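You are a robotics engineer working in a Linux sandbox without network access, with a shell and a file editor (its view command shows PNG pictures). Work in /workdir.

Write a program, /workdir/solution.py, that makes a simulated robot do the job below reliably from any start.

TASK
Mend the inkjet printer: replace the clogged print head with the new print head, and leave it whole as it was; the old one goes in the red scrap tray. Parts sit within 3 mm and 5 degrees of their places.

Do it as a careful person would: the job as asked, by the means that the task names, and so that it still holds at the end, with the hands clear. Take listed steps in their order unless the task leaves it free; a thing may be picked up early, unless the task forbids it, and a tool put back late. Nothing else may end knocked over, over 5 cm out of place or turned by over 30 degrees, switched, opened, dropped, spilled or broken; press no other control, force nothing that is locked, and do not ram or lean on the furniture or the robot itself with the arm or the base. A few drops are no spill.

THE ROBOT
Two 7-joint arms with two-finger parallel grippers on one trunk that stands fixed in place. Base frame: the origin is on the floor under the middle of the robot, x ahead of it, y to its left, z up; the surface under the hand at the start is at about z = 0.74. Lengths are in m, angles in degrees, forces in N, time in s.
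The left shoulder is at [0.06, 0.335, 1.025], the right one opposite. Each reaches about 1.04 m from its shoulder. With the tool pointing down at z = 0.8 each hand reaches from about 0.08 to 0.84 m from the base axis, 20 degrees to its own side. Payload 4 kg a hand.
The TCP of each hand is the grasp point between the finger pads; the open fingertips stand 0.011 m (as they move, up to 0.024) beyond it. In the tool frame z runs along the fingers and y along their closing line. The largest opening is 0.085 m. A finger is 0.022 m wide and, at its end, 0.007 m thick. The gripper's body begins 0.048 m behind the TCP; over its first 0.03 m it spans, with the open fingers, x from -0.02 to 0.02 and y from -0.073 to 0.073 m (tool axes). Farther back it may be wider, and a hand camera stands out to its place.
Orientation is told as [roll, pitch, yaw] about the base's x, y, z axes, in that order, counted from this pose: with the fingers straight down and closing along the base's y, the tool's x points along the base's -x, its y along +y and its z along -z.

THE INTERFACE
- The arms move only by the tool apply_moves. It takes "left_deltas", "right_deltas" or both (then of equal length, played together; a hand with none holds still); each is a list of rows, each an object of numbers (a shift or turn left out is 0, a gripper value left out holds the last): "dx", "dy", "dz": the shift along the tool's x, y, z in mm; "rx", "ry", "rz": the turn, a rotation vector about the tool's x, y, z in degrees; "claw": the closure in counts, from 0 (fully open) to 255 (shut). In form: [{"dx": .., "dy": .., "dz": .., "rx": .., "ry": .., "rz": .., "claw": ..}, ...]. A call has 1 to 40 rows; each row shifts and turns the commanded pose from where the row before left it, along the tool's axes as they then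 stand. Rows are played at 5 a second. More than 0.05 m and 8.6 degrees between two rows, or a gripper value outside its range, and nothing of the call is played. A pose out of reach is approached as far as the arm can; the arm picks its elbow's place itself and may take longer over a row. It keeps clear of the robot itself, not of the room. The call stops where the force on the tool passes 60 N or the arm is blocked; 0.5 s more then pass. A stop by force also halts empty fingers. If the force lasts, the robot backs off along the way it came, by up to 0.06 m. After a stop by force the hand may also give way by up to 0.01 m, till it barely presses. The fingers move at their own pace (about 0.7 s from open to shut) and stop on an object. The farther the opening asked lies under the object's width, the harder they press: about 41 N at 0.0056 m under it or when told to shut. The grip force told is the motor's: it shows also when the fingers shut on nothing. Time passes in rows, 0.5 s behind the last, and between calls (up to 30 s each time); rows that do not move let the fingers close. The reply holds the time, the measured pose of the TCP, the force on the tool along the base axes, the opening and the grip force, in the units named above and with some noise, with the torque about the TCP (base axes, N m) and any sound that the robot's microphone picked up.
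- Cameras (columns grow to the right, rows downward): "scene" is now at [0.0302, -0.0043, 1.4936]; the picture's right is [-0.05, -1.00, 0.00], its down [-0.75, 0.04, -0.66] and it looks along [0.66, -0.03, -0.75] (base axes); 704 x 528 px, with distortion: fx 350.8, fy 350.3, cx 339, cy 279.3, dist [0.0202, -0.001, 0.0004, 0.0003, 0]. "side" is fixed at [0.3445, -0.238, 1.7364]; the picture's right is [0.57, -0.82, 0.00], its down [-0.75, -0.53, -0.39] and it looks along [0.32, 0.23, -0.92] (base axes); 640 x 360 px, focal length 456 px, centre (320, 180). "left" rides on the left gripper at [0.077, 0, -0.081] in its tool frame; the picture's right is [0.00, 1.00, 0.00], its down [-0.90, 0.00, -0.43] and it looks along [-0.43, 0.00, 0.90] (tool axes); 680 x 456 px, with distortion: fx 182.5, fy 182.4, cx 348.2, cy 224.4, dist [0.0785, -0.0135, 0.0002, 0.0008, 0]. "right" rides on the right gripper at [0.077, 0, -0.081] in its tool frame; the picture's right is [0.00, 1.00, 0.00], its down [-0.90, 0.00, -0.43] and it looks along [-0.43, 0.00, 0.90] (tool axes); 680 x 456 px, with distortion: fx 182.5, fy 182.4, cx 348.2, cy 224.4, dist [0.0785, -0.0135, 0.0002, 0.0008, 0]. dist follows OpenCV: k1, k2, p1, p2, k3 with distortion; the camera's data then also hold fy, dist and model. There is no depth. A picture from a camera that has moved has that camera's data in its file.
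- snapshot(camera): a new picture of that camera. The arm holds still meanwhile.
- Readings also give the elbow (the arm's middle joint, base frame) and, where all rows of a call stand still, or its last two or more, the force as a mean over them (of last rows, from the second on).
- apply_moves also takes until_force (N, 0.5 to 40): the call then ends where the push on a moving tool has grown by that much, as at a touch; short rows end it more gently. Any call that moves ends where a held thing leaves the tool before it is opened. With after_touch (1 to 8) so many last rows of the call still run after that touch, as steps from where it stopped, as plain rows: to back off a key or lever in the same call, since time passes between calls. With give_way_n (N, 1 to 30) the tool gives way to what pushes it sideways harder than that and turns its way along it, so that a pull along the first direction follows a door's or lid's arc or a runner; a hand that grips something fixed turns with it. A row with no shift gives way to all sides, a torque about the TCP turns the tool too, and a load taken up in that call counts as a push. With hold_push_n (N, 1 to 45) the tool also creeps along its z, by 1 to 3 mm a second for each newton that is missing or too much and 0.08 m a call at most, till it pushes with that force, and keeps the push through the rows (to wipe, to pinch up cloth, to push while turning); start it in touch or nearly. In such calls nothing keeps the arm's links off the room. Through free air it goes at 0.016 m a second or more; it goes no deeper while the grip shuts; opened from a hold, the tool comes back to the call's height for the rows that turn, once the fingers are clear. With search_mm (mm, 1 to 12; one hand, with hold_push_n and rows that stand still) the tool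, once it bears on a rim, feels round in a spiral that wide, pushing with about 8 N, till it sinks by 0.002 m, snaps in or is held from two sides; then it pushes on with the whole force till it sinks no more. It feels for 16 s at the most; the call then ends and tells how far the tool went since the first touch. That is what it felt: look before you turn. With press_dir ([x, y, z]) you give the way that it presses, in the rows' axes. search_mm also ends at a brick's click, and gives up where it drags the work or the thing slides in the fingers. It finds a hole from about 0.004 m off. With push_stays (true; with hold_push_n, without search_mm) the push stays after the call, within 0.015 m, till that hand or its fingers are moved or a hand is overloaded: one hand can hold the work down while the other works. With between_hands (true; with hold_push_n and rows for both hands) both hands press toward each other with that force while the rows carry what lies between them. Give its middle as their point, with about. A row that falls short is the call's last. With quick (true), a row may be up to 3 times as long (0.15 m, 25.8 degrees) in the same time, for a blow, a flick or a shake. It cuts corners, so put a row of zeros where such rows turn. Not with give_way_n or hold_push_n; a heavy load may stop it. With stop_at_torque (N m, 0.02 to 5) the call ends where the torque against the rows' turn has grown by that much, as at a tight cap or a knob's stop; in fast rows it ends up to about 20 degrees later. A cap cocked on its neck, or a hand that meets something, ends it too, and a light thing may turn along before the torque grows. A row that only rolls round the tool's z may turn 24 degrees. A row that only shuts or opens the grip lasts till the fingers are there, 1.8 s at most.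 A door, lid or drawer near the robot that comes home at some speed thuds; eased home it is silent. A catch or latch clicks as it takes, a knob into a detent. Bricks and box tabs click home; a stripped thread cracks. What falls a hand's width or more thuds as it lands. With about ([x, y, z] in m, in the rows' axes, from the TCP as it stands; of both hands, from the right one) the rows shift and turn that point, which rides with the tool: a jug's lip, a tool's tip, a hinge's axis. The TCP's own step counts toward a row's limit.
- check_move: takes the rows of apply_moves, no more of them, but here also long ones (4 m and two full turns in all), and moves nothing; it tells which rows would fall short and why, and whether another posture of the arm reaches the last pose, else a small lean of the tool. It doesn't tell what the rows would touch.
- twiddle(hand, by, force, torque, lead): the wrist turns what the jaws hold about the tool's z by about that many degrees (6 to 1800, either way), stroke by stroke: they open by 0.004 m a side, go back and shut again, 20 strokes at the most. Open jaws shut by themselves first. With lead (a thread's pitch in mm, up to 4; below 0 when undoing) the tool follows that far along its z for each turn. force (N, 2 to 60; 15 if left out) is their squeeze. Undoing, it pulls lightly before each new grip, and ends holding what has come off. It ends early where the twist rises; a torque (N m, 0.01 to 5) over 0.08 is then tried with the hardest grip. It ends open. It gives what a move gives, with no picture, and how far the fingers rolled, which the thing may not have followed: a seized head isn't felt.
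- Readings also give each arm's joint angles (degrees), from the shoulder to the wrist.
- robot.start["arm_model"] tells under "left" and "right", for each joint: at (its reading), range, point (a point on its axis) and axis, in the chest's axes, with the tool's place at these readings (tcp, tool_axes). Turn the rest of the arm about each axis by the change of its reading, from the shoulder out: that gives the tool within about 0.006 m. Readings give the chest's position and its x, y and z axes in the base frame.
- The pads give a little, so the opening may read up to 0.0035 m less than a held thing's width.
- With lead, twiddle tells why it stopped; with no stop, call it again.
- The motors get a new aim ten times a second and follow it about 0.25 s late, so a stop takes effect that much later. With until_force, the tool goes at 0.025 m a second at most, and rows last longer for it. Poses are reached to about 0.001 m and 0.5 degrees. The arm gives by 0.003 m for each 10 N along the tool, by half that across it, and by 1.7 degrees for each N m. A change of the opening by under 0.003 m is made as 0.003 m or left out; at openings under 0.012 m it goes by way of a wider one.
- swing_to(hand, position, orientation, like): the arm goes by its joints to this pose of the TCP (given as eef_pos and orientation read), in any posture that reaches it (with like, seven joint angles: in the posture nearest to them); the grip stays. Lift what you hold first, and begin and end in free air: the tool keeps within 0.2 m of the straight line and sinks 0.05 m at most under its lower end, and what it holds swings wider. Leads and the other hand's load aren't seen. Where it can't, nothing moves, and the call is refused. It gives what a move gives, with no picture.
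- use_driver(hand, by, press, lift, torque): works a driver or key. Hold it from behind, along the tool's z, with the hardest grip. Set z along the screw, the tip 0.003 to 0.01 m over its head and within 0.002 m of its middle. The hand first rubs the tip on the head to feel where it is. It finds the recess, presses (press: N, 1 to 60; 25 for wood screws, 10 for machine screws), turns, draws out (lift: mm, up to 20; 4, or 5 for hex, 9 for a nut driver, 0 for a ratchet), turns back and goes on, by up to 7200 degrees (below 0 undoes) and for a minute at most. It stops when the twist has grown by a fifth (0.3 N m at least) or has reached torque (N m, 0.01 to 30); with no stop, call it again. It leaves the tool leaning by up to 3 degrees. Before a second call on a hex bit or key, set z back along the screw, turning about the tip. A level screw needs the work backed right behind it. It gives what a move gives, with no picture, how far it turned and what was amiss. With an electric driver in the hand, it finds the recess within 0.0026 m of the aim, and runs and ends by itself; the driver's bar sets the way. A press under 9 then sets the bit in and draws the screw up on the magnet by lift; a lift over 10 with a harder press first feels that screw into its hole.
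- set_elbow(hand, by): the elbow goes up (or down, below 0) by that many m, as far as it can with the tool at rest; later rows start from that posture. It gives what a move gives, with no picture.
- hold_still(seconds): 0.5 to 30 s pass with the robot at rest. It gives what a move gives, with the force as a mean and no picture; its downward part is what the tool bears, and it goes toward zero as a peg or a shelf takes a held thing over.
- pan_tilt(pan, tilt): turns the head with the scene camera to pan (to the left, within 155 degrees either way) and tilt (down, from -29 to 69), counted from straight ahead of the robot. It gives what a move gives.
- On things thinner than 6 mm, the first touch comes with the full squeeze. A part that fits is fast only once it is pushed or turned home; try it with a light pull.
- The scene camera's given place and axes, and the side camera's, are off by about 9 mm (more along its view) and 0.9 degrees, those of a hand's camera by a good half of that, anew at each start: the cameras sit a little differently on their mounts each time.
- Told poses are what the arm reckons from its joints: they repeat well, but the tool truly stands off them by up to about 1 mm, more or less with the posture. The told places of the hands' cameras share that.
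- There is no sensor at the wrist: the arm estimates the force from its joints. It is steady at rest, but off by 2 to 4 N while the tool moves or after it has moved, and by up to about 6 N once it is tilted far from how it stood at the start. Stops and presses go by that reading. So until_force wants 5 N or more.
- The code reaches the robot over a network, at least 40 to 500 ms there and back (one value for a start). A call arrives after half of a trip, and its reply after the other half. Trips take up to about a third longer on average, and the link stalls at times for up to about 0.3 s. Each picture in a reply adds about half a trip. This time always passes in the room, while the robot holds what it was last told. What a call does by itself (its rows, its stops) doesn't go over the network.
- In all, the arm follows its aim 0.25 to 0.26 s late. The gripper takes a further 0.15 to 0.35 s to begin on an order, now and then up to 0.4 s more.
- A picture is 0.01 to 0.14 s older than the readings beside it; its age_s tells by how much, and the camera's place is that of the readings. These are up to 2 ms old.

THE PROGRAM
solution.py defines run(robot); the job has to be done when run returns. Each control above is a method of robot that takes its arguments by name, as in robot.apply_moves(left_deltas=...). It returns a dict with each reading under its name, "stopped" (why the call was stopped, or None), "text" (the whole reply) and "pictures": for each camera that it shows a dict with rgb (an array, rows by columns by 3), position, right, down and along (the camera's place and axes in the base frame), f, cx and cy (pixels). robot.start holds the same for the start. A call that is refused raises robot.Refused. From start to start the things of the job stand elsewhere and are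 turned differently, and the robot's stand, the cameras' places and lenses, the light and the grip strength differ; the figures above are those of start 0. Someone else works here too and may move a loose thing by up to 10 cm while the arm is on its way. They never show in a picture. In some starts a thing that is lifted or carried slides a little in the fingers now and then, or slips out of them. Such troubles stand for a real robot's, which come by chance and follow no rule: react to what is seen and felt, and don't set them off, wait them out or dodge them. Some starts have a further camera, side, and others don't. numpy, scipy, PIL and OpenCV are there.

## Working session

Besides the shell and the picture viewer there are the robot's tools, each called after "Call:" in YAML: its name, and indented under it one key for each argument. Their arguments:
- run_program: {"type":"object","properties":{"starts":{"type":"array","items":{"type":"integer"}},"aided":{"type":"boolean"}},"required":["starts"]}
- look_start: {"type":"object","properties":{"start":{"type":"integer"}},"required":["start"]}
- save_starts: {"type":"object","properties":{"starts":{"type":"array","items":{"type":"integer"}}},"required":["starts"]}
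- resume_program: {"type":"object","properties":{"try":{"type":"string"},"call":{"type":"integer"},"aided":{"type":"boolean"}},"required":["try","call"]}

Start 0 reads:
t: 0.0
left_eef_pos: [0.5237, 0.1479, 1.0274]
left_orientation: [0.0, -0.1, 0.1]
left_force: [0.0, 0.0, 0.0]
left_wrist_torque: [0.0, 0.0, 0.0]
left_gripper_width: 0.0853
left_grasp_force: 0.1
left_joint angles: [-2.1, 32.6, -41.9, 73.8, 21.4, 81.3, 141.7]
left_elbow: [0.2819, 0.3449, 1.382]
right_eef_pos: [0.4991, -0.383, 1.0624]
right_orientation: [0.0, 0.0, 0.0]
right_force: [0.0, 0.0, 0.0]
right_wrist_torque: [0.0, 0.0, 0.0]
right_gripper_width: 0.0853
right_grasp_force: 0.2
right_joint angles: [35.7, 28.3, 69.4, 82.9, -26.4, 86.7, -147.2]
right_elbow: [0.2321, -0.2181, 1.3929]
chest position: [-0.0001, 0.0001, 1.0246]
chest axes: [[1.0, 0.0004, 0.0], [-0.0004, 1.0, 0.0], [0.0, 0.0, 1.0]]
head pan, tilt: [-2.9, 49.0]
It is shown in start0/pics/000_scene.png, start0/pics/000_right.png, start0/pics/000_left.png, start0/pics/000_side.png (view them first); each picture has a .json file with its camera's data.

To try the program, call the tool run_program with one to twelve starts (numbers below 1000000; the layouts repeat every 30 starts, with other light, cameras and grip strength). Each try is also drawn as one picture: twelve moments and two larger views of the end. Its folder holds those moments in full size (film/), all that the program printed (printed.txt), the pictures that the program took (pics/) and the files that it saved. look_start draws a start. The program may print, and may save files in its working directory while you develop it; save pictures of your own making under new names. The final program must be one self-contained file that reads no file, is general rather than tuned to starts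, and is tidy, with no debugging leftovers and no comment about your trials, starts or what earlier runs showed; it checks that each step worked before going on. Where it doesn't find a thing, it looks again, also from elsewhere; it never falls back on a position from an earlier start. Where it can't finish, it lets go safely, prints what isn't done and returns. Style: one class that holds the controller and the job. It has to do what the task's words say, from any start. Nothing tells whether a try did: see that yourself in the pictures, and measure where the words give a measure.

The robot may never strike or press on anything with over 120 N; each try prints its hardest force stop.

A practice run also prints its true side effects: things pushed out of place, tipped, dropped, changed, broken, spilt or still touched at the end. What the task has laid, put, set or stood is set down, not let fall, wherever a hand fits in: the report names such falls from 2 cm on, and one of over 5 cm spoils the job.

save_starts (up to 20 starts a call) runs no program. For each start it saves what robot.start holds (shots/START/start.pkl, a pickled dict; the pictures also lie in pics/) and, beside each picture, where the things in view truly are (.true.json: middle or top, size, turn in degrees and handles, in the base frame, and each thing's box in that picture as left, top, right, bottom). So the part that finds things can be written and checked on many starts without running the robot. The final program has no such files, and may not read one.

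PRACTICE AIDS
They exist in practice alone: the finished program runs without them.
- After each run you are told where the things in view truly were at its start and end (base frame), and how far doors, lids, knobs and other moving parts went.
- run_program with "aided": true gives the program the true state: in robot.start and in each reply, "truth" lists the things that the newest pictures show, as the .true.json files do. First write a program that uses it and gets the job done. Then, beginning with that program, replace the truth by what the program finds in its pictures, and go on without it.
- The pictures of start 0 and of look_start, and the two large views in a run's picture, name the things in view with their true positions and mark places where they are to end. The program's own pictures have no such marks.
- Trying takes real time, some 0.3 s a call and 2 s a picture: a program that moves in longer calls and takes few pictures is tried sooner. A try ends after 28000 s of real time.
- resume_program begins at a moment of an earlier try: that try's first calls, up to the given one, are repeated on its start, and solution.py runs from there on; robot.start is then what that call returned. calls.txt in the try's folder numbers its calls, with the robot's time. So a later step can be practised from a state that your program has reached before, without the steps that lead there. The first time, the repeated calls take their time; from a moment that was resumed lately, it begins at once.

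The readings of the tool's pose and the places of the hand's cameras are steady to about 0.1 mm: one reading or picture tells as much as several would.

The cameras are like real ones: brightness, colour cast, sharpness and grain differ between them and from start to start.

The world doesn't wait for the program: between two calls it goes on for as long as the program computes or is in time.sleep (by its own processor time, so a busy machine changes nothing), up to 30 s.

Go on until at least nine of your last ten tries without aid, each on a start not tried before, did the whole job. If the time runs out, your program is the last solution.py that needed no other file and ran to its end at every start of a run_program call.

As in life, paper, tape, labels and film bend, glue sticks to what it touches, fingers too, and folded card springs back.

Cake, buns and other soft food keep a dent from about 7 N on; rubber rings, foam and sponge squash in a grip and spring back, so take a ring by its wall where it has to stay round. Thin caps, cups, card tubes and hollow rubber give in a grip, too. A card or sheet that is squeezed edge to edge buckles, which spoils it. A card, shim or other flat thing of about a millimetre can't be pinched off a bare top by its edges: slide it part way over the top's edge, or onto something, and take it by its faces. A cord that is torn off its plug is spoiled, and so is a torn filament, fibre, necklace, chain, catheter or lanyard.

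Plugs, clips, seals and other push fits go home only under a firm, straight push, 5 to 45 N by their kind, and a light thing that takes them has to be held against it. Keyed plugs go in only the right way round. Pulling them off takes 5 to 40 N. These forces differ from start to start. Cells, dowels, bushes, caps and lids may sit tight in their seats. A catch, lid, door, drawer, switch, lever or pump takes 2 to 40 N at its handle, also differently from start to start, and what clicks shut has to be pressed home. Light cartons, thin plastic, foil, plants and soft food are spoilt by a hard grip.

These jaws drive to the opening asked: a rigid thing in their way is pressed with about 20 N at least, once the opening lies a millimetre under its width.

```bash
cd /workdir; ls -laR . | head -50; for f in start0/pics/*.json; do echo $f; cat $f; echo; done; nproc; python3 -c "import cv2, numpy, scipy; print(cv2.__version__, numpy.__version__, scipy.__version__)"
```

```text
.:
total 16
drwxr-xr-x  4 agent agent 4096 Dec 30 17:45 .
drwxr-xr-x 22 root  root  4096 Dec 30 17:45 ..
drwxr-xr-x  2 agent agent 4096 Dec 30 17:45 pics
drwxr-xr-x  3 agent agent 4096 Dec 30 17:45 start0

./pics:
total 8
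drwxr-xr-x 2 agent agent 4096 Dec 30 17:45 .
drwxr-xr-x 4 agent agent 4096 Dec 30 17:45 ..

./start0:
total 12
drwxr-xr-x 3 agent agent 4096 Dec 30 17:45 .
drwxr-xr-x 4 agent agent 4096 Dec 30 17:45 ..
drwxr-xr-x 2 agent agent 4096 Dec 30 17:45 pics

./start0/pics:
total 1696
drwxr-xr-x 2 agent agent   4096 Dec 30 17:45 .
drwxr-xr-x 3 agent agent   4096 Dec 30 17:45 ..
-rw-r--r-- 1 agent agent    275 Jan  1  1970 000_left.json
-rw-r--r-- 1 agent agent 431956 Jan  1  1970 000_left.png
-rw-r--r-- 1 agent agent    271 Jan  1  1970 000_right.json
-rw-r--r-- 1 agent agent 437057 Jan  1  1970 000_right.png
-rw-r--r-- 1 agent agent    275 Jan  1  1970 000_scene.json
-rw-r--r-- 1 agent agent 492409 Jan  1  1970 000_scene.png
-rw-r--r-- 1 agent agent    198 Jan  1  1970 000_side.json
-rw-r--r-- 1 agent agent 341227 Jan  1  1970 000_side.png
start0/pics/000_left.json
{"position": [0.4467, 0.1479, 1.1091], "right": [0.0003, 1.0, -0.0005], "down": [0.9021, -0.0001, 0.4314], "along": [0.4314, -0.0006, -0.9022], "f": 182.5, "cx": 348.2, "cy": 224.4, "fy": 182.4, "dist": [0.0785, -0.0135, 0.0002, 0.0008, 0], "model": "radial", "age_s": 0.019}
start0/pics/000_right.json
{"position": [0.4218, -0.3838, 1.1446], "right": [0.0013, 1.0, -0.0015], "down": [0.9028, -0.0005, 0.43], "along": [0.43, -0.002, -0.9028], "f": 182.5, "cx": 348.2, "cy": 224.4, "fy": 182.4, "dist": [0.0785, -0.0135, 0.0002, 0.0008, 0], "model": "radial", "age_s": 0.031}
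start0/pics/000_scene.json
{"position": [0.0302, -0.0043, 1.4936], "right": [-0.0495, -0.9988, 0.0], "down": [-0.754, 0.0374, -0.6559], "along": [0.655, -0.0325, -0.7549], "f": 350.8, "cx": 339.0, "cy": 279.3, "fy": 350.3, "dist": [0.0202, -0.001, 0.0004, 0.0003, 0], "model": "radial", "age_s": 0.041}
start0/pics/000_side.json
{"position": [0.3445, -0.238, 1.7364], "right": [0.5727, -0.8198, 0.0], "down": [-0.7538, -0.5266, -0.3931], "along": [0.3222, 0.2251, -0.9195], "f": 456.1, "cx": 320.0, "cy": 180.0, "age_s": 0.081}
2
4.12.0 2.3.5 1.16.1
```

View /workdir/start0/pics/000_scene.png

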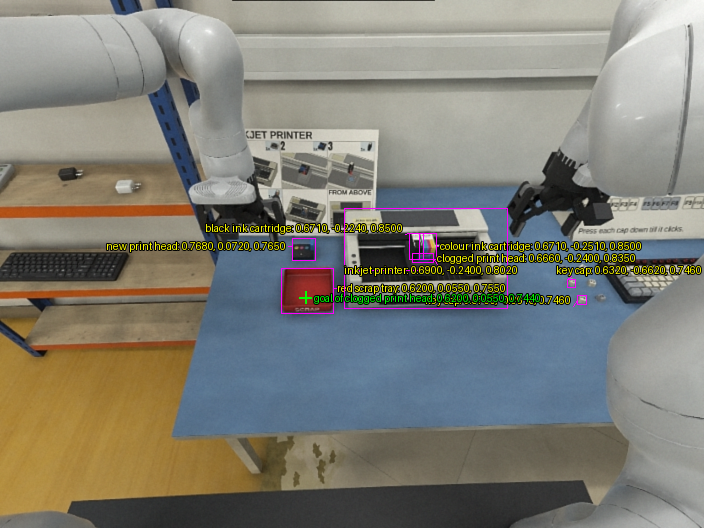

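View /workdir/start0/pics/000_right.png

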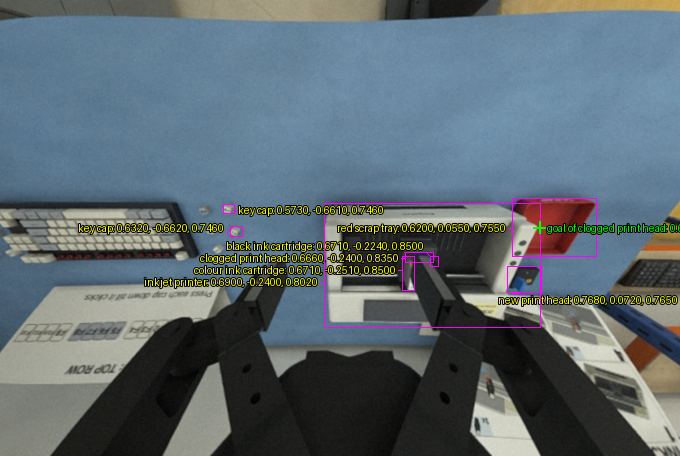

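View /workdir/start0/pics/000_left.png

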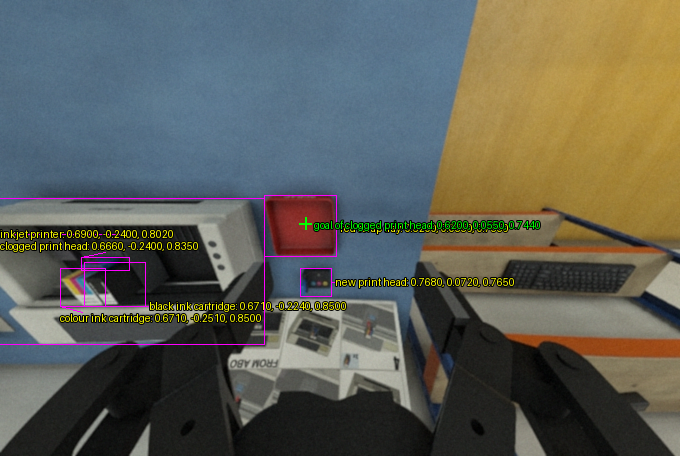

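View /workdir/start0/pics/000_side.png

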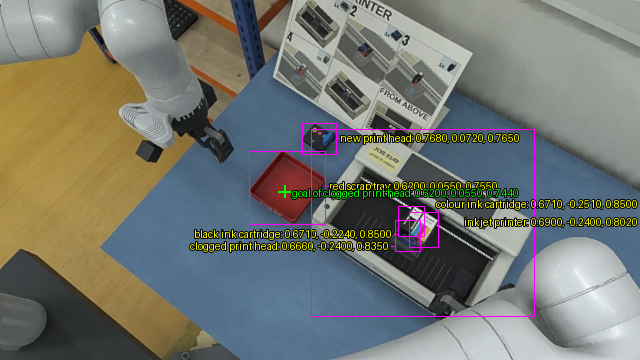

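Call:
save_starts:
  starts: [0,1,2,3,4,5,6,7,8,9,10,11,12,13,14,15,16,17,18,19]

```text
shots/0: start.pkl, pics/000_scene.true.json, pics/000_right.true.json, pics/000_left.true.json, pics/000_side.true.json
shots/1: start.pkl, pics/000_scene.true.json, pics/000_right.true.json, pics/000_left.true.json, pics/000_side.true.json
shots/2: start.pkl, pics/000_scene.true.json, pics/000_right.true.json, pics/000_left.true.json, pics/000_side.true.json
shots/3: start.pkl, pics/000_scene.true.json, pics/000_right.true.json, pics/000_left.true.json, pics/000_side.true.json
shots/4: start.pkl, pics/000_scene.true.json, pics/000_right.true.json, pics/000_left.true.json, pics/000_side.true.json
shots/5: start.pkl, pics/000_scene.true.json, pics/000_right.true.json, pics/000_left.true.json, pics/000_side.true.json
shots/6: start.pkl, pics/000_scene.true.json, pics/000_right.true.json, pics/000_left.true.json, pics/000_side.true.json
shots/7: start.pkl, pics/000_scene.true.json, pics/000_right.true.json, pics/000_left.true.json, pics/000_side.true.json
shots/8: start.pkl, pics/000_scene.true.json, pics/000_right.true.json, pics/000_left.true.json, pics/000_side.true.json
shots/9: start.pkl, pics/000_scene.true.json, pics/000_right.true.json, pics/000_left.true.json, pics/000_side.true.json
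shots/10: start.pkl, pics/000_scene.true.json, pics/000_right.true.json, pics/000_left.true.json, pics/000_side.true.json
shots/11: start.pkl, pics/000_scene.true.json, pics/000_right.true.json, pics/000_left.true.json, pics/000_side.true.json
shots/12: start.pkl, pics/000_scene.true.json, pics/000_right.true.json, pics/000_left.true.json, pics/000_side.true.json
shots/13: start.pkl, pics/000_scene.true.json, pics/000_right.true.json, pics/000_left.true.json, pics/000_side.true.json
shots/14: start.pkl, pics/000_scene.true.json, pics/000_right.true.json, pics/000_left.true.json, pics/000_side.true.json
shots/15: start.pkl, pics/000_scene.true.json, pics/000_right.true.json, pics/000_left.true.json, pics/000_side.true.json
shots/16: start.pkl, pics/000_scene.true.json, pics/000_right.true.json, pics/000_left.true.json, pics/000_side.true.json
shots/17: start.pkl, pics/000_scene.true.json, pics/000_right.true.json, pics/000_left.true.json, pics/000_side.true.json
shots/18: start.pkl, pics/000_scene.true.json, pics/000_right.true.json, pics/000_left.true.json, pics/000_side.true.json
shots/19: start.pkl, pics/000_scene.true.json, pics/000_right.true.json, pics/000_left.true.json, pics/000_side.true.json
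```

```bash
cd /workdir; ls -R shots/0; cat shots/0/pics/000_scene.true.json; echo; python3 -c "
import pickle
d=pickle.load(open('shots/0/start.pkl','rb'))
for k,v in d.items():
    if k=='pictures':
        for c,p in v.items(): print(c,{a:(b if a!='rgb' else b.shape) for a,b in p.items()})
    else: print(k,':',v)
"
```

```text
shots/0:
pics
start.pkl

shots/0/pics:
000_left.json
000_left.png
000_left.true.json
000_right.json
000_right.png
000_right.true.json
000_scene.json
000_scene.png
000_scene.true.json
000_side.json
000_side.png
000_side.true.json
{"time_s": 0.0, "things": [{"name": "new print head", "centre": [0.768, 0.072, 0.765], "size": [0.053, 0.064, 0.05], "yaw": -1.0, "tilt": 0, "foot_top_z": [0.74, 0.79], "box": [292, 238, 315, 260]}, {"name": "black ink cartridge", "centre": [0.671, -0.224, 0.85], "size": [0.021, 0.053, 0.052], "yaw": -90.0, "tilt": 0, "foot_top_z": [0.824, 0.876], "box": [409, 233, 423, 259]}, {"name": "colour ink cartridge", "centre": [0.671, -0.251, 0.85], "size": [0.031, 0.053, 0.052], "yaw": -90.0, "tilt": 0, "foot_top_z": [0.824, 0.876], "box": [419, 233, 436, 259]}, {"name": "clogged print head", "centre": [0.666, -0.24, 0.835], "size": [0.053, 0.064, 0.05], "yaw": -90.0, "tilt": 0, "foot_top_z": [0.81, 0.86], "box": [412, 253, 433, 262]}, {"name": "scrap tray", "top": [0.62, 0.055, 0.744], "size": [0.124, 0.124], "yaw": -90.0}, {"name": "red scrap tray", "centre": [0.62, 0.055, 0.755], "size": [0.13, 0.13, 0.03], "yaw": -90.0, "tilt": 0, "foot_top_z": [0.74, 0.77], "box": [281, 268, 333, 313]}, {"name": "inkjet printer", "centre": [0.69, -0.24, 0.802], "size": [0.38, 0.25, 0.125], "yaw": -90.0, "tilt": 0, "foot_top_z": [0.74, 0.865], "box": [344, 208, 507, 308]}, {"name": "key cap", "centre": [0.573, -0.661, 0.746], "size": [0.018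, 0.018, 0.012], "yaw": -116.0, "tilt": 0, "foot_top_z": [0.74, 0.751], "box": [577, 295, 586, 304]}, {"name": "key cap", "centre": [0.632, -0.662, 0.746], "size": [0.018, 0.018, 0.012], "yaw": -125.0, "tilt": 0, "foot_top_z": [0.74, 0.751], "box": [567, 279, 575, 287]}]}
stopped : None
text : t: 0.0
left_eef_pos: [0.5237, 0.1479, 1.0274]
left_orientation: [0.0, -0.1, 0.1]
left_force: [0.0, 0.0, 0.0]
left_wrist_torque: [0.0, 0.0, 0.0]
left_gripper_width: 0.0853
left_grasp_force: 0.1
left_joint angles: [-2.1, 32.6, -41.9, 73.8, 21.4, 81.3, 141.7]
left_elbow: [0.2819, 0.3449, 1.382]
right_eef_pos: [0.4991, -0.383, 1.0624]
right_orientation: [0.0, 0.0, 0.0]
right_force: [0.0, 0.0, 0.0]
right_wrist_torque: [0.0, 0.0, 0.0]
right_gripper_width: 0.0853
right_grasp_force: 0.2
right_joint angles: [35.7, 28.3, 69.4, 82.9, -26.4, 86.7, -147.2]
right_elbow: [0.2321, -0.2181, 1.3929]
chest position: [-0.0001, 0.0001, 1.0246]
chest axes: [[1.0, 0.0004, 0.0], [-0.0004, 1.0, 0.0], [0.0, 0.0, 1.0]]
head pan, tilt: [-2.9, 49.0]
t : 0.0
left_eef_pos : [0.5237, 0.1479, 1.0274]
left_orientation : [0.0, -0.1, 0.1]
left_force : [0.0, 0.0, 0.0]
left_wrist_torque : [0.0, 0.0, 0.0]
left_gripper_width : 0.0853
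left_grasp_force : 0.1
left_joint angles : [-2.1, 32.6, -41.9, 73.8, 21.4, 81.3, 141.7]
left_elbow : [0.2819, 0.3449, 1.382]
right_eef_pos : [0.4991, -0.383, 1.0624]
right_orientation : [0.0, 0.0, 0.0]
right_force : [0.0, 0.0, 0.0]
right_wrist_torque : [0.0, 0.0, 0.0]
right_gripper_width : 0.0853
right_grasp_force : 0.2
right_joint angles : [35.7, 28.3, 69.4, 82.9, -26.4, 86.7, -147.2]
right_elbow : [0.2321, -0.2181, 1.3929]
chest position : [-0.0001, 0.0001, 1.0246]
chest axes : [[1.0, 0.0004, 0.0], [-0.0004, 1.0, 0.0], [0.0, 0.0, 1.0]]
head pan, tilt : [-2.9, 49.0]
scene {'position': array([ 0.0302, -0.0043,  1.4936]), 'right': array([-0.0495, -0.9988,  0.    ]), 'down': array([-0.754 ,  0.0374, -0.6559]), 'along': array([ 0.655 , -0.0325, -0.7549]), 'f': 350.8, 'cx': 339.0, 'cy': 279.3, 'fy': 350.3, 'dist': array([ 0.0202, -0.001 ,  0.0004,  0.0003,  0.    ]), 'model': 'radial', 'age_s': 0.041, 'rgb': (528, 704, 3)}
right {'position': array([ 0.4218, -0.3838,  1.1446]), 'right': array([ 0.0013,  1.    , -0.0015]), 'down': array([ 9.028e-01, -5.000e-04,  4.300e-01]), 'along': array([ 0.43  , -0.002 , -0.9028]), 'f': 182.5, 'cx': 348.2, 'cy': 224.4, 'fy': 182.4, 'dist': array([ 0.0785, -0.0135,  0.0002,  0.0008,  0.    ]), 'model': 'radial', 'age_s': 0.031, 'rgb': (456, 680, 3)}
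left {'position': array([0.4467, 0.1479, 1.1091]), 'right': array([ 3.e-04,  1.e+00, -5.e-04]), 'down': array([ 9.021e-01, -1.000e-04,  4.314e-01]), 'along': array([ 4.314e-01, -6.000e-04, -9.022e-01]), 'f': 182.5, 'cx': 348.2, 'cy': 224.4, 'fy': 182.4, 'dist': array([ 0.0785, -0.0135,  0.0002,  0.0008,  0.    ]), 'model': 'radial', 'age_s': 0.019, 'rgb': (456, 680, 3)}
side {'position': array([ 0.3445, -0.238 ,  1.7364]), 'right': array([ 0.5727, -0.8198,  0.    ]), 'down': array([-0.7538, -0.5266, -0.3931]), 'along': array([ 0.3222,  0.2251, -0.9195]), 'f': 456.1, 'cx': 320.0, 'cy': 180.0, 'age_s': 0.081, 'rgb': (360, 640, 3)}
arm_model : {'left': {'at': [-2.13, 32.59, -41.86, 73.77, 21.42, 81.31, 141.68], 'range': [[-175.0, 175.0], [-126.0, 126.0], [-175.0, 175.0], [2.0, 145.0], [-175.0, 175.0], [-117.0, 117.0], [-175.0, 175.0]], 'point': [[0.06, 0.33, -0.1284], [0.0598, 0.3354, 0.0], [0.1728, 0.3459, 0.1773], [0.2826, 0.3453, 0.3568], [0.441, 0.2128, 0.3279], [0.5231, 0.1477, 0.3121], [0.5234, 0.1477, 0.1446]], 'axis': [[0.0, 0.0, -1.0], [-0.0371, 0.9993, 0.0], [0.5382, 0.02, 0.8426], [0.5343, 0.7651, -0.3594], [0.7763, -0.6124, -0.1497], [0.6196, 0.7849, 0.0018], [0.0022, 0.0005, -1.0]], 'slides': [False, False, False, False, False, False, False], 'tcp': [0.5237, 0.1478, 0.0026], 'tool_axes': [[-1.0, -0.0007, -0.0022], [-0.0007, 1.0, 0.0005], [0.0022, 0.0005, -1.0]]}, 'right': {'at': [35.68, 28.27, 69.39, 82.93, -26.37, 86.68, -147.2], 'range': [[-175.0, 175.0], [-126.0, 126.0], [-175.0, 175.0], [2.0, 145.0], [-175.0, 175.0], [-117.0, 117.0], [-175.0, 175.0]], 'point': [[0.06, -0.33, -0.1284], [0.0631, -0.3344, 0.0], [0.1478, -0.2814, 0.1853], [0.2317, -0.2184, 0.3678], [0.4095, -0.3263, 0.353], [0.4985, -0.3835, 0.347], [0.4987, -0.3834, 0.1795]], 'axis': [[0.0, 0.0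, 1.0], [-0.5833, 0.8123, 0.0], [-0.3847, -0.2762, -0.8808], [0.4643, 0.7668, -0.4433], [-0.8391, 0.541, 0.0571], [0.5419, 0.8404, 0.0002], [-0.0008, 0.0003, 1.0]], 'slides': [False, False, False, False, False, False, False], 'tcp': [0.4988, -0.3834, 0.0375], 'tool_axes': [[-1.0, 0.0002, -0.0008], [0.0002, 1.0, -0.0003], [0.0008, -0.0003, -1.0]]}}
```

```bash
cd /workdir; python3 -c "
import json,pickle,numpy as np
for s in range(20):
    d=pickle.load(open(f'shots/{s}/start.pkl','rb'))
    print(s, d['left_eef_pos'], d['right_eef_pos'], list(d['pictures']))
    seen={}
    for c in d['pictures']:
        t=json.load(open(f'shots/{s}/pics/000_{c}.true.json'))
        for o in (t if isinstance(t,list) else t['things']):
            seen.setdefault(o['name'],o)
    for n,o in seen.items(): print('   ',n,{k:v for k,v in o.items() if k not in('name','box')})
" | head -150
```

```text
0 [0.5237, 0.1479, 1.0274] [0.4991, -0.383, 1.0624] ['scene', 'right', 'left', 'side']
    new print head {'centre': [0.768, 0.072, 0.765], 'size': [0.053, 0.064, 0.05], 'yaw': -1.0, 'tilt': 0, 'foot_top_z': [0.74, 0.79]}
    black ink cartridge {'centre': [0.671, -0.224, 0.85], 'size': [0.021, 0.053, 0.052], 'yaw': -90.0, 'tilt': 0, 'foot_top_z': [0.824, 0.876]}
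    colour ink cartridge {'centre': [0.671, -0.251, 0.85], 'size': [0.031, 0.053, 0.052], 'yaw': -90.0, 'tilt': 0, 'foot_top_z': [0.824, 0.876]}
    clogged print head {'centre': [0.666, -0.24, 0.835], 'size': [0.053, 0.064, 0.05], 'yaw': -90.0, 'tilt': 0, 'foot_top_z': [0.81, 0.86]}
    scrap tray {'top': [0.62, 0.055, 0.744], 'size': [0.124, 0.124], 'yaw': -90.0}
    red scrap tray {'centre': [0.62, 0.055, 0.755], 'size': [0.13, 0.13, 0.03], 'yaw': -90.0, 'tilt': 0, 'foot_top_z': [0.74, 0.77]}
    inkjet printer {'centre': [0.69, -0.24, 0.802], 'size': [0.38, 0.25, 0.125], 'yaw': -90.0, 'tilt': 0, 'foot_top_z': [0.74, 0.865]}
    key cap {'centre': [0.573, -0.661, 0.746], 'size': [0.018, 0.018, 0.012], 'yaw': -116.0, 'tilt': 0, 'foot_top_z': [0.74, 0.751]}
1 [0.4398, 0.1348, 1.0436] [0.4696, -0.2742, 1.0858] ['scene', 'right', 'left', 'side']
    new print head {'centre': [0.696, 0.09, 0.765], 'size': [0.053, 0.064, 0.05], 'yaw': -49.0, 'tilt': 0, 'foot_top_z': [0.74, 0.79]}
    black ink cartridge {'centre': [0.621, -0.174, 0.85], 'size': [0.021, 0.053, 0.052], 'yaw': -90.0, 'tilt': 0, 'foot_top_z': [0.824, 0.876]}
    colour ink cartridge {'centre': [0.621, -0.201, 0.85], 'size': [0.031, 0.053, 0.052], 'yaw': -90.0, 'tilt': 0, 'foot_top_z': [0.824, 0.876]}
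    clogged print head {'centre': [0.616, -0.19, 0.835], 'size': [0.053, 0.064, 0.05], 'yaw': -90.0, 'tilt': 0, 'foot_top_z': [0.81, 0.86]}
    scrap tray {'top': [0.57, 0.105, 0.744], 'size': [0.124, 0.124], 'yaw': -90.0}
    red scrap tray {'centre': [0.57, 0.105, 0.755], 'size': [0.13, 0.13, 0.03], 'yaw': -90.0, 'tilt': 0, 'foot_top_z': [0.74, 0.77]}
    inkjet printer {'centre': [0.64, -0.19, 0.802], 'size': [0.38, 0.25, 0.125], 'yaw': -90.0, 'tilt': 0, 'foot_top_z': [0.74, 0.865]}
2 [0.4557, 0.063, 1.1171] [0.4787, -0.4045, 1.0202] ['scene', 'right', 'left', 'side']
    new print head {'centre': [0.73, 0.071, 0.765], 'size': [0.053, 0.064, 0.05], 'yaw': -154.0, 'tilt': 0, 'foot_top_z': [0.74, 0.79]}
    black ink cartridge {'centre': [0.621, -0.224, 0.85], 'size': [0.021, 0.053, 0.052], 'yaw': -90.0, 'tilt': 0, 'foot_top_z': [0.824, 0.876]}
    colour ink cartridge {'centre': [0.621, -0.251, 0.85], 'size': [0.031, 0.053, 0.052], 'yaw': -90.0, 'tilt': 0, 'foot_top_z': [0.824, 0.876]}
    clogged print head {'centre': [0.616, -0.24, 0.835], 'size': [0.053, 0.064, 0.05], 'yaw': -90.0, 'tilt': 0, 'foot_top_z': [0.81, 0.86]}
    scrap tray {'top': [0.57, 0.055, 0.744], 'size': [0.124, 0.124], 'yaw': -90.0}
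    inkjet printer {'centre': [0.64, -0.24, 0.802], 'size': [0.38, 0.25, 0.125], 'yaw': -90.0, 'tilt': 0, 'foot_top_z': [0.74, 0.865]}
    key cap {'centre': [0.523, -0.662, 0.746], 'size': [0.018, 0.018, 0.012], 'yaw': -116.0, 'tilt': 0, 'foot_top_z': [0.74, 0.751]}
    red scrap tray {'centre': [0.57, 0.055, 0.755], 'size': [0.13, 0.13, 0.03], 'yaw': -90.0, 'tilt': 0, 'foot_top_z': [0.74, 0.77]}
3 [0.4539, 0.0724, 1.0417] [0.5148, -0.3542, 1.0398] ['scene', 'right', 'left', 'side']
    new print head {'centre': [0.756, 0.075, 0.765], 'size': [0.053, 0.064, 0.05], 'yaw': -109.0, 'tilt': 0, 'foot_top_z': [0.74, 0.79]}
    black ink cartridge {'centre': [0.621, -0.174, 0.85], 'size': [0.021, 0.053, 0.052], 'yaw': -90.0, 'tilt': 0, 'foot_top_z': [0.824, 0.876]}
    colour ink cartridge {'centre': [0.621, -0.201, 0.85], 'size': [0.031, 0.053, 0.052], 'yaw': -90.0, 'tilt': 0, 'foot_top_z': [0.824, 0.876]}
    clogged print head {'centre': [0.616, -0.19, 0.835], 'size': [0.053, 0.064, 0.05], 'yaw': -90.0, 'tilt': 0, 'foot_top_z': [0.81, 0.86]}
    scrap tray {'top': [0.57, 0.105, 0.744], 'size': [0.124, 0.124], 'yaw': -90.0}
    red scrap tray {'centre': [0.57, 0.105, 0.755], 'size': [0.13, 0.13, 0.03], 'yaw': -90.0, 'tilt': 0, 'foot_top_z': [0.74, 0.77]}
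    inkjet printer {'centre': [0.64, -0.19, 0.802], 'size': [0.38, 0.25, 0.125], 'yaw': -90.0, 'tilt': 0, 'foot_top_z': [0.74, 0.865]}
    key cap {'centre': [0.523, -0.611, 0.746], 'size': [0.018, 0.018, 0.012], 'yaw': -116.0, 'tilt': 0, 'foot_top_z': [0.74, 0.751]}
4 [0.4968, 0.2199, 1.051] [0.4185, -0.1901, 1.1162] ['scene', 'right', 'left', 'side']
    new print head {'centre': [0.71, 0.175, 0.765], 'size': [0.053, 0.064, 0.05], 'yaw': -101.0, 'tilt': 0, 'foot_top_z': [0.74, 0.79]}
    black ink cartridge {'centre': [0.621, -0.124, 0.85], 'size': [0.021, 0.053, 0.052], 'yaw': -90.0, 'tilt': 0, 'foot_top_z': [0.824, 0.876]}
    colour ink cartridge {'centre': [0.621, -0.151, 0.85], 'size': [0.031, 0.053, 0.052], 'yaw': -90.0, 'tilt': 0, 'foot_top_z': [0.824, 0.876]}
    clogged print head {'centre': [0.616, -0.14, 0.835], 'size': [0.053, 0.064, 0.05], 'yaw': -90.0, 'tilt': 0, 'foot_top_z': [0.81, 0.86]}
    scrap tray {'top': [0.57, 0.155, 0.744], 'size': [0.124, 0.124], 'yaw': -90.0}
    red scrap tray {'centre': [0.57, 0.155, 0.755], 'size': [0.13, 0.13, 0.03], 'yaw': -90.0, 'tilt': 0, 'foot_top_z': [0.74, 0.77]}
    inkjet printer {'centre': [0.64, -0.14, 0.802], 'size': [0.38, 0.25, 0.125], 'yaw': -90.0, 'tilt': 0, 'foot_top_z': [0.74, 0.865]}
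5 [0.4057, 0.2156, 1.0957] [0.5126, -0.1806, 1.03] ['scene', 'right', 'left', 'side']
    new print head {'centre': [0.757, 0.181, 0.765], 'size': [0.053, 0.064, 0.05], 'yaw': 16.0, 'tilt': 0, 'foot_top_z': [0.74, 0.79]}
    black ink cartridge {'centre': [0.671, -0.074, 0.85], 'size': [0.021, 0.053, 0.052], 'yaw': -90.0, 'tilt': 0, 'foot_top_z': [0.824, 0.876]}
    colour ink cartridge {'centre': [0.671, -0.101, 0.85], 'size': [0.031, 0.053, 0.052], 'yaw': -90.0, 'tilt': 0, 'foot_top_z': [0.824, 0.876]}
    clogged print head {'centre': [0.666, -0.09, 0.835], 'size': [0.053, 0.064, 0.05], 'yaw': -90.0, 'tilt': 0, 'foot_top_z': [0.81, 0.86]}
    scrap tray {'top': [0.62, 0.205, 0.744], 'size': [0.124, 0.124], 'yaw': -90.0}
    inkjet printer {'centre': [0.69, -0.09, 0.802], 'size': [0.38, 0.25, 0.125], 'yaw': -90.0, 'tilt': 0, 'foot_top_z': [0.74, 0.865]}
    red scrap tray {'centre': [0.62, 0.205, 0.755], 'size': [0.13, 0.13, 0.03], 'yaw': -90.0, 'tilt': 0, 'foot_top_z': [0.74, 0.77]}
    key cap {'centre': [0.573, -0.512, 0.746], 'size': [0.018, 0.018, 0.012], 'yaw': -116.0, 'tilt': 0, 'foot_top_z': [0.74, 0.751]}
6 [0.4509, 0.0901, 1.0496] [0.3793, -0.2587, 1.1248] ['scene', 'right', 'left', 'side']
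    new print head {'centre': [0.797, 0.048, 0.765], 'size': [0.053, 0.064, 0.05], 'yaw': 118.0, 'tilt': 0, 'foot_top_z': [0.74, 0.79]}
    black ink cartridge {'centre': [0.671, -0.224, 0.85], 'size': [0.021, 0.053, 0.052], 'yaw': -90.0, 'tilt': 0, 'foot_top_z': [0.824, 0.876]}
    colour ink cartridge {'centre': [0.671, -0.251, 0.85], 'size': [0.031, 0.053, 0.052], 'yaw': -90.0, 'tilt': 0, 'foot_top_z': [0.824, 0.876]}
    clogged print head {'centre': [0.666, -0.24, 0.835], 'size': [0.053, 0.064, 0.05], 'yaw': -90.0, 'tilt': 0, 'foot_top_z': [0.81, 0.86]}
    scrap tray {'top': [0.62, 0.055, 0.744], 'size': [0.124, 0.124], 'yaw': -90.0}
    red scrap tray {'centre': [0.62, 0.055, 0.755], 'size': [0.13, 0.13, 0.03], 'yaw': -90.0, 'tilt': 0, 'foot_top_z': [0.74, 0.77]}
7 [0.4383, 0.1379, 1.1034] [0.462, -0.2861, 1.0729] ['scene', 'right', 'left', 'side']
    new print head {'centre': [0.785, 0.155, 0.765], 'size': [0.053, 0.064, 0.05], 'yaw': -21.0, 'tilt': 0, 'foot_top_z': [0.74, 0.79]}
    black ink cartridge {'centre': [0.671, -0.124, 0.85], 'size': [0.021, 0.053, 0.052], 'yaw': -90.0, 'tilt': 0, 'foot_top_z': [0.824, 0.876]}
    colour ink cartridge {'centre': [0.671, -0.151, 0.85], 'size': [0.031, 0.053, 0.052], 'yaw': -90.0, 'tilt': 0, 'foot_top_z': [0.824, 0.876]}
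    clogged print head {'centre': [0.666, -0.14, 0.835], 'size': [0.053, 0.064, 0.05], 'yaw': -90.0, 'tilt': 0, 'foot_top_z': [0.81, 0.86]}
    scrap tray {'top': [0.62, 0.155, 0.744], 'size': [0.124, 0.124], 'yaw': -90.0}
    red scrap tray {'centre': [0.62, 0.155, 0.755], 'size': [0.13, 0.13, 0.03], 'yaw': -90.0, 'tilt': 0, 'foot_top_z': [0.74, 0.77]}
    inkjet printer {'centre': [0.69, -0.14, 0.802], 'size': [0.38, 0.25, 0.125], 'yaw': -90.0, 'tilt': 0, 'foot_top_z': [0.74, 0.865]}
    key cap {'centre': [0.573, -0.561, 0.746], 'size': [0.018, 0.018, 0.012], 'yaw': -116.0, 'tilt': 0, 'foot_top_z': [0.74, 0.751]}
8 [0.4138, 0.2004, 1.0901] [0.4106, -0.2067, 1.1123] ['scene', 'right', 'left', 'side']
    new print head {'centre': [0.741, 0.202, 0.765], 'size': [0.053, 0.064, 0.05], 'yaw': 49.0, 'tilt': 0, 'foot_top_z': [0.74, 0.79]}
    black ink cartridge {'centre': [0.621, -0.074, 0.85], 'size': [0.021, 0.053, 0.052], 'yaw': -90.0, 'tilt': 0, 'foot_top_z': [0.824, 0.876]}
    colour ink cartridge {'centre': [0.621, -0.101, 0.85], 'size': [0.031, 0.053, 0.052], 'yaw': -90.0, 'tilt': 0, 'foot_top_z': [0.824, 0.876]}
    clogged print head {'centre': [0.616, -0.09, 0.835], 'size': [0.053, 0.064, 0.05], 'yaw': -90.0, 'tilt': 0, 'foot_top_z': [0.81, 0.86]}
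    scrap tray {'top': [0.57, 0.205, 0.744], 'size': [0.124, 0.124], 'yaw': -90.0}
    red scrap tray {'centre': [0.57, 0.205, 0.755], 'size': [0.13, 0.13, 0.03], 'yaw': -90.0, 'tilt': 0, 'foot_top_z': [0.74, 0.77]}
    inkjet printer {'centre': [0.64, -0.09, 0.802], 'size': [0.38, 0.25, 0.125], 'yaw': -90.0, 'tilt': 0, 'foot_top_z': [0.74, 0.865]}
9 [0.4411, 0.1286, 1.0611] [0.448, -0.3071, 1.0997] ['scene', 'right', 'left', 'side']
    new print head {'centre': [0.727, 0.091, 0.765], 'size': [0.053, 0.064, 0.05], 'yaw': 149.0, 'tilt': 0, 'foot_top_z': [0.74, 0.79]}
    black ink cartridge {'centre': [0.621, -0.174, 0.85], 'size': [0.021, 0.053, 0.052], 'yaw': -90.0, 'tilt': 0, 'foot_top_z': [0.824, 0.876]}
    colour ink cartridge {'centre': [0.621, -0.201, 0.85], 'size': [0.031, 0.053, 0.052], 'yaw': -90.0, 'tilt': 0, 'foot_top_z': [0.824, 0.876]}
    clogged print head {'centre': [0.616, -0.19, 0.835], 'size': [0.053, 0.064, 0.05], 'yaw': -90.0, 'tilt': 0, 'foot_top_z': [0.81, 0.86]}
    scrap tray {'top': [0.57, 0.105, 0.744], 'size': [0.124, 0.124], 'yaw': -90.0}
    red scrap tray {'centre': [0.57, 0.105, 0.755], 'size': [0.13, 0.13, 0.03], 'yaw': -90.0, 'tilt': 0, 'foot_top_z': [0.74, 0.77]}
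    inkjet printer {'centre': [0.64, -0.19, 0.802], 'size': [0.38, 0.25, 0.125], 'yaw': -90.0, 'tilt': 0, 'foot_top_z': [0.74, 0.865]}
10 [0.4431, 0.1239, 1.0785] [0.4477, -0.3091, 1.0915] ['scene', 'right', 'left', 'side']
    new print head {'centre': [0.774, 0.086, 0.765], 'size': [0.053, 0.064, 0.05], 'yaw': -125.0, 'tilt': 0, 'foot_top_z': [0.74, 0.79]}
    black ink cartridge {'centre': [0.671, -0.224, 0.85], 'size': [0.021, 0.053, 0.052], 'yaw': -90.0, 'tilt': 0, 'foot_top_z': [0.824, 0.876]}
    colour ink cartridge {'centre': [0.671, -0.251, 0.85], 'size': [0.031, 0.053, 0.052], 'yaw': -90.0, 'tilt': 0, 'foot_top_z': [0.824, 0.876]}
    clogged print head {'centre': [0.666, -0.24, 0.835], 'size': [0.053, 0.064, 0.05], 'yaw': -90.0, 'tilt': 0, 'foot_top_z': [0.81, 0.86]}
    scrap tray {'top': [0.62, 0.055, 0.744], 'size': [0.124, 0.124], 'yaw': -90.0}
    red scrap tray {'centre': [0.62, 0.055, 0.755], 'size': [0.13, 0.13, 0.03], 'yaw': -90.0, 'tilt': 0, 'foot_top_z': [0.74, 0.77]}
    inkjet printer {'centre': [0.69, -0.24, 0.802], 'size': [0.38, 0.25, 0.125], 'yaw': -90.0, 'tilt': 0, 'foot_top_z': [0.74, 0.865]}
11 [0.4235, 0.1791, 1.1194] [0.4377, -0.1405, 1.1014] ['scene', 'right', 'left', 'side']
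    new print head {'centre': [0.716, 0.195, 0.765], 'size': [0.053, 0.064, 0.05], 'yaw': -43.0, 'tilt': 0, 'foot_top_z': [0.74, 0.79]}
    black ink cartridge {'centre': [0.621, -0.074, 0.85], 'size': [0.021, 0.053, 0.052], 'yaw': -90.0, 'tilt': 0, 'foot_top_z': [0.824, 0.876]}
    colour ink cartridge {'centre': [0.621, -0.101, 0.85], 'size': [0.031, 0.053, 0.052], 'yaw': -90.0, 'tilt': 0, 'foot_top_z': [0.824, 0.876]}
    clogged print head {'centre': [0.616, -0.09, 0.835], 'size': [0.053, 0.064, 0.05], 'yaw': -90.0, 'tilt': 0, 'foot_top_z': [0.81, 0.86]}
    scrap tray {'top': [0.57, 0.205, 0.744], 'size': [0.124, 0.124], 'yaw': -90.0}
    inkjet printer {'centre': [0.64, -0.09, 0.802], 'size': [0.38, 0.25, 0.125], 'yaw': -90.0, 'tilt': 0, 'foot_top_z': [0.74, 0.865]}
    red scrap tray {'centre': [0.57, 0.205, 0.755], 'size': [0.13, 0.13, 0.03], 'yaw': -90.0, 'tilt': 0, 'foot_top_z': [0.74, 0.77]}
12 [0.4179, 0.1923, 1.1229] [0.4277, -0.1708, 1.095] ['scene', 'right', 'left', 'side']
    new print head {'centre': [0.721, 0.142, 0.765], 'size': [0.053, 0.064, 0.05], 'yaw': -72.0, 'tilt': 0, 'foot_top_z': [0.74, 0.79]}
    black ink cartridge {'centre': [0.621, -0.124, 0.85], 'size': [0.021, 0.053, 0.052], 'yaw': -90.0, 'tilt': 0, 'foot_top_z': [0.824, 0.876]}
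    colour ink cartridge {'centre': [0.621, -0.151, 0.85], 'size': [0.031, 0.053, 0.052], 'yaw': -90.0, 'tilt': 0, 'foot_top_z': [0.824, 0.876]}
    clogged print head {'centre': [0.616, -0.14, 0.835], 'size': [0.053, 0.064, 0.05], 'yaw': -90.0, 'tilt': 0, 'foot_top_z': [0.81, 0.86]}
    scrap tray {'top': [0.57, 0.155, 0.744], 'size': [0.124, 0.124], 'yaw': -90.0}
    inkjet printer {'centre': [0.64, -0.14, 0.802], 'size': [0.38, 0.25, 0.125], 'yaw': -90.0, 'tilt': 0, 'foot_top_z': [0.74, 0.865]}
    red scrap tray {'centre': [0.57, 0.155, 0.755], 'size': [0.13, 0.13, 0.03], 'yaw': -90.0, 'tilt': 0, 'foot_top_z': [0.74, 0.77]}
13 [0.4174, 0.1926, 1.1278] [0.4737, -0.2668, 1.0482] ['scene', 'right', 'left', 'side']
    new print head {'centre': [0.789, 0.153, 0.765], 'size': [0.053, 0.064, 0.05], 'yaw': 16.0, 'tilt': 0, 'foot_top_z': [0.74, 0.79]}
    black ink cartridge {'centre': [0.671, -0.124, 0.85], 'size': [0.021, 0.053, 0.052], 'yaw': -90.0, 'tilt': 0, 'foot_top_z': [0.824, 0.876]}
    colour ink cartridge {'centre': [0.671, -0.151, 0.85], 'size': [0.031, 0.053, 0.052], 'yaw': -90.0, 'tilt': 0, 'foot_top_z': [0.824, 0.876]}
    clogged print head {'centre': [0.666, -0.14, 0.835], 'size': [0.053, 0.064, 0.05], 'yaw': -90.0, 'tilt': 0, 'foot_top_z': [0.81, 0.86]}
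    scrap tray {'top': [0.62, 0.155, 0.744], 'size': [0.124, 0.124], 'yaw': -90.0}
    inkjet printer {'centre': [0.69, -0.14, 0.802], 'size': [0.38, 0.25, 0.125], 'yaw': -90.0, 'tilt': 0, 'foot_top_z': [0.74, 0.865]}
    red scrap tray {'centre': [0.62, 0.155, 0.755], 'size': [0.13, 0.13, 0.03], 'yaw': -90.0, 'tilt': 0, 'foot_top_z': [0.74, 0.77]}
    key cap {'centre': [0.573, -0.561, 0.746], 'size': [0.018, 0.018, 0.012], 'yaw': -116.0, 'tilt': 0, 'foot_top_z': [0.74, 0.751]}
14 [0.5049, 0.1997, 1.0216] [0.4854, -0.2451, 1.04] ['scene', 'right', 'left', 'side']
    new print head {'centre': [0.714, 0.136, 0.765], 'size': [0.053, 0.064, 0.05], 'yaw': -43.0, 'tilt': 0, 'foot_top_z': [0.74, 0.79]}
    black ink cartridge {'centre': [0.621, -0.124, 0.85], 'size': [0.021, 0.053, 0.052], 'yaw': -90.0, 'tilt': 0, 'foot_top_z': [0.824, 0.876]}
    colour ink cartridge {'centre': [0.621, -0.151, 0.85], 'size': [0.031, 0.053, 0.052], 'yaw': -90.0, 'tilt': 0, 'foot_top_z': [0.824, 0.876]}
    clogged print head {'centre': [0.616, -0.14, 0.835], 'size': [0.053, 0.064, 0.05], 'yaw': -90.0, 'tilt': 0, 'foot_top_z': [0.81, 0.86]}
    scrap tray {'top': [0.57, 0.155, 0.744], 'size': [0.124, 0.124], 'yaw': -90.0}
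    red scrap tray {'centre': [0.57, 0.155, 0.755], 'size': [0.13, 0.13, 0.03], 'yaw': -90.0, 'tilt': 0, 'foot_top_z': [0.74, 0.77]}
    inkjet printer {'centre': [0.64, -0.14, 0.802], 'size': [0.38, 0.25, 0.125], 'yaw': -90.0, 'tilt': 0, 'foot_top_z': [0.74, 0.865]}
    key cap {'centre': [0.523, -0.561, 0.746], 'size': [0.018, 0.018, 0.012], 'yaw': -116.0, 'tilt': 0, 'foot_top_z': [0.74, 0.751]}
    leaflet {'centre': [0.9, 0.175, 0.873], 'size': [0.42, 0.193, 0.265], 'yaw': -91.0, 'tilt': 0, 'foot_top_z': [0.74, 1.005]}
15 [0.4468, 0.1084, 1.1175] [0.4596, -0.2901, 1.0746] ['scene', 'right', 'left', 'side']
    new print head {'centre': [0.693, 0.048, 0.765], 'size': [0.053, 0.064, 0.05], 'yaw': -101.0, 'tilt': 0, 'foot_top_z': [0.74, 0.79]}
    black ink cartridge {'centre': [0.621, -0.174, 0.85], 'size': [0.021, 0.053, 0.052], 'yaw': -90.0, 'tilt': 0, 'foot_top_z': [0.824, 0.876]}
    colour ink cartridge {'centre': [0.621, -0.201, 0.85], 'size': [0.031, 0.053, 0.052], 'yaw': -90.0, 'tilt': 0, 'foot_top_z': [0.824, 0.876]}
    clogged print head {'centre': [0.616, -0.19, 0.835], 'size': [0.053, 0.064, 0.05], 'yaw': -90.0, 'tilt': 0, 'foot_top_z': [0.81, 0.86]}
    scrap tray {'top': [0.57, 0.105, 0.744], 'size': [0.124, 0.124], 'yaw': -90.0}
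    inkjet printer {'centre': [0.64, -0.19, 0.802], 'size': [0.38, 0.25, 0.125], 'yaw': -90.0, 'tilt': 0, 'foot_top_z': [0.74, 0.865]}
    red scrap tray {'centre': [0.57, 0.105, 0.755], 'size': [0.13, 0.13, 0.03], 'yaw': -90.0, 'tilt': 0, 'foot_top_z': [0.74, 0.77]}
16 [0.4972, 0.22, 1.0606] [0.4607, -0.2894, 1.0626] ['scene', 'right', 'left', 'side']
    new print head {'centre': [0.755, 0.139, 0.765], 'size': [0.053, 0.064, 0.05], 'yaw': 19.0, 'tilt': 0, 'foot_top_z': [0.74, 0.79]}
    black ink cartridge {'centre': [0.671, -0.124, 0.85], 'size': [0.021, 0.053, 0.052], 'yaw': -90.0, 'tilt': 0, 'foot_top_z': [0.824, 0.876]}
    colour ink cartridge {'centre': [0.671, -0.151, 0.85], 'size': [0.031, 0.053, 0.052], 'yaw': -90.0, 'tilt': 0, 'foot_top_z': [0.824, 0.876]}
    clogged print head {'centre': [0.666, -0.14, 0.835], 'size': [0.053, 0.064, 0.05], 'yaw': -90.0, 'tilt': 0, 'foot_top_z': [0.81, 0.86]}
    scrap tray {'top': [0.62, 0.155, 0.744], 'size': [0.124, 0.124], 'yaw': -90.0}
    red scrap tray {'centre': [0.62, 0.155, 0.755], 'size': [0.13, 0.13, 0.03], 'yaw': -90.0, 'tilt': 0, 'foot_top_z': [0.74, 0.77]}
    inkjet printer {'centre': [0.69, -0.14, 0.802], 'size': [0.38, 0.25, 0.125], 'yaw': -90.0, 'tilt': 0, 'foot_top_z': [0.74, 0.865]}
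    key cap {'centre': [0.573, -0.561, 0.746], 'size': [0.018, 0.018, 0.012], 'yaw': -116.0, 'tilt': 0, 'foot_top_z': [0.74, 0.751]}
17 [0.5244, 0.1429, 1.0203] [0.4405, -0.3177, 1.0836] ['scene', 'right', 'left', 'side']
    new print head {'centre': [0.759, 0.03, 0.765], 'size': [0.053, 0.064, 0.05], 'yaw': -129.0, 'tilt': 0, 'foot_top_z': [0.74, 0.79]}
    black ink cartridge {'centre': [0.671, -0.224, 0.85], 'size': [0.021, 0.053, 0.052], 'yaw': -90.0, 'tilt': 0, 'foot_top_z': [0.824, 0.876]}
    colour ink cartridge {'centre': [0.671, -0.251, 0.85], 'size': [0.031, 0.053, 0.052], 'yaw': -90.0, 'tilt': 0, 'foot_top_z': [0.824, 0.876]}
    clogged print head {'centre': [0.666, -0.24, 0.835], 'size': [0.053, 0.064, 0.05], 'yaw': -90.0, 'tilt': 0, 'foot_top_z': [0.81, 0.86]}
    scrap tray {'top': [0.62, 0.055, 0.744], 'size': [0.124, 0.124], 'yaw': -90.0}
```

Call:
save_starts:
  starts: [20,21,22,23,24,25,26,27,28,29]

```text
shots/20: start.pkl, pics/000_scene.true.json, pics/000_right.true.json, pics/000_left.true.json, pics/000_side.true.json
shots/21: start.pkl, pics/000_scene.true.json, pics/000_right.true.json, pics/000_left.true.json, pics/000_side.true.json
shots/22: start.pkl, pics/000_scene.true.json, pics/000_right.true.json, pics/000_left.true.json, pics/000_side.true.json
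shots/23: start.pkl, pics/000_scene.true.json, pics/000_right.true.json, pics/000_left.true.json, pics/000_side.true.json
shots/24: start.pkl, pics/000_scene.true.json, pics/000_right.true.json, pics/000_left.true.json, pics/000_side.true.json
shots/25: start.pkl, pics/000_scene.true.json, pics/000_right.true.json, pics/000_left.true.json, pics/000_side.true.json
shots/26: start.pkl, pics/000_scene.true.json, pics/000_right.true.json, pics/000_left.true.json, pics/000_side.true.json
shots/27: start.pkl, pics/000_scene.true.json, pics/000_right.true.json, pics/000_left.true.json, pics/000_side.true.json
shots/28: start.pkl, pics/000_scene.true.json, pics/000_right.true.json, pics/000_left.true.json, pics/000_side.true.json
shots/29: start.pkl, pics/000_scene.true.json, pics/000_right.true.json, pics/000_left.true.json, pics/000_side.true.json
```

```bash
cd /workdir; python3 -c "
import cv2,numpy as np
ims=[cv2.imread(f'shots/{s}/pics/000_scene.png') for s in (0,1,2,5,8,14)]
cv2.imwrite('pics/m.png',np.vstack([np.hstack(ims[:3]),np.hstack(ims[3:])]))
"
```

```text
(no output)
```

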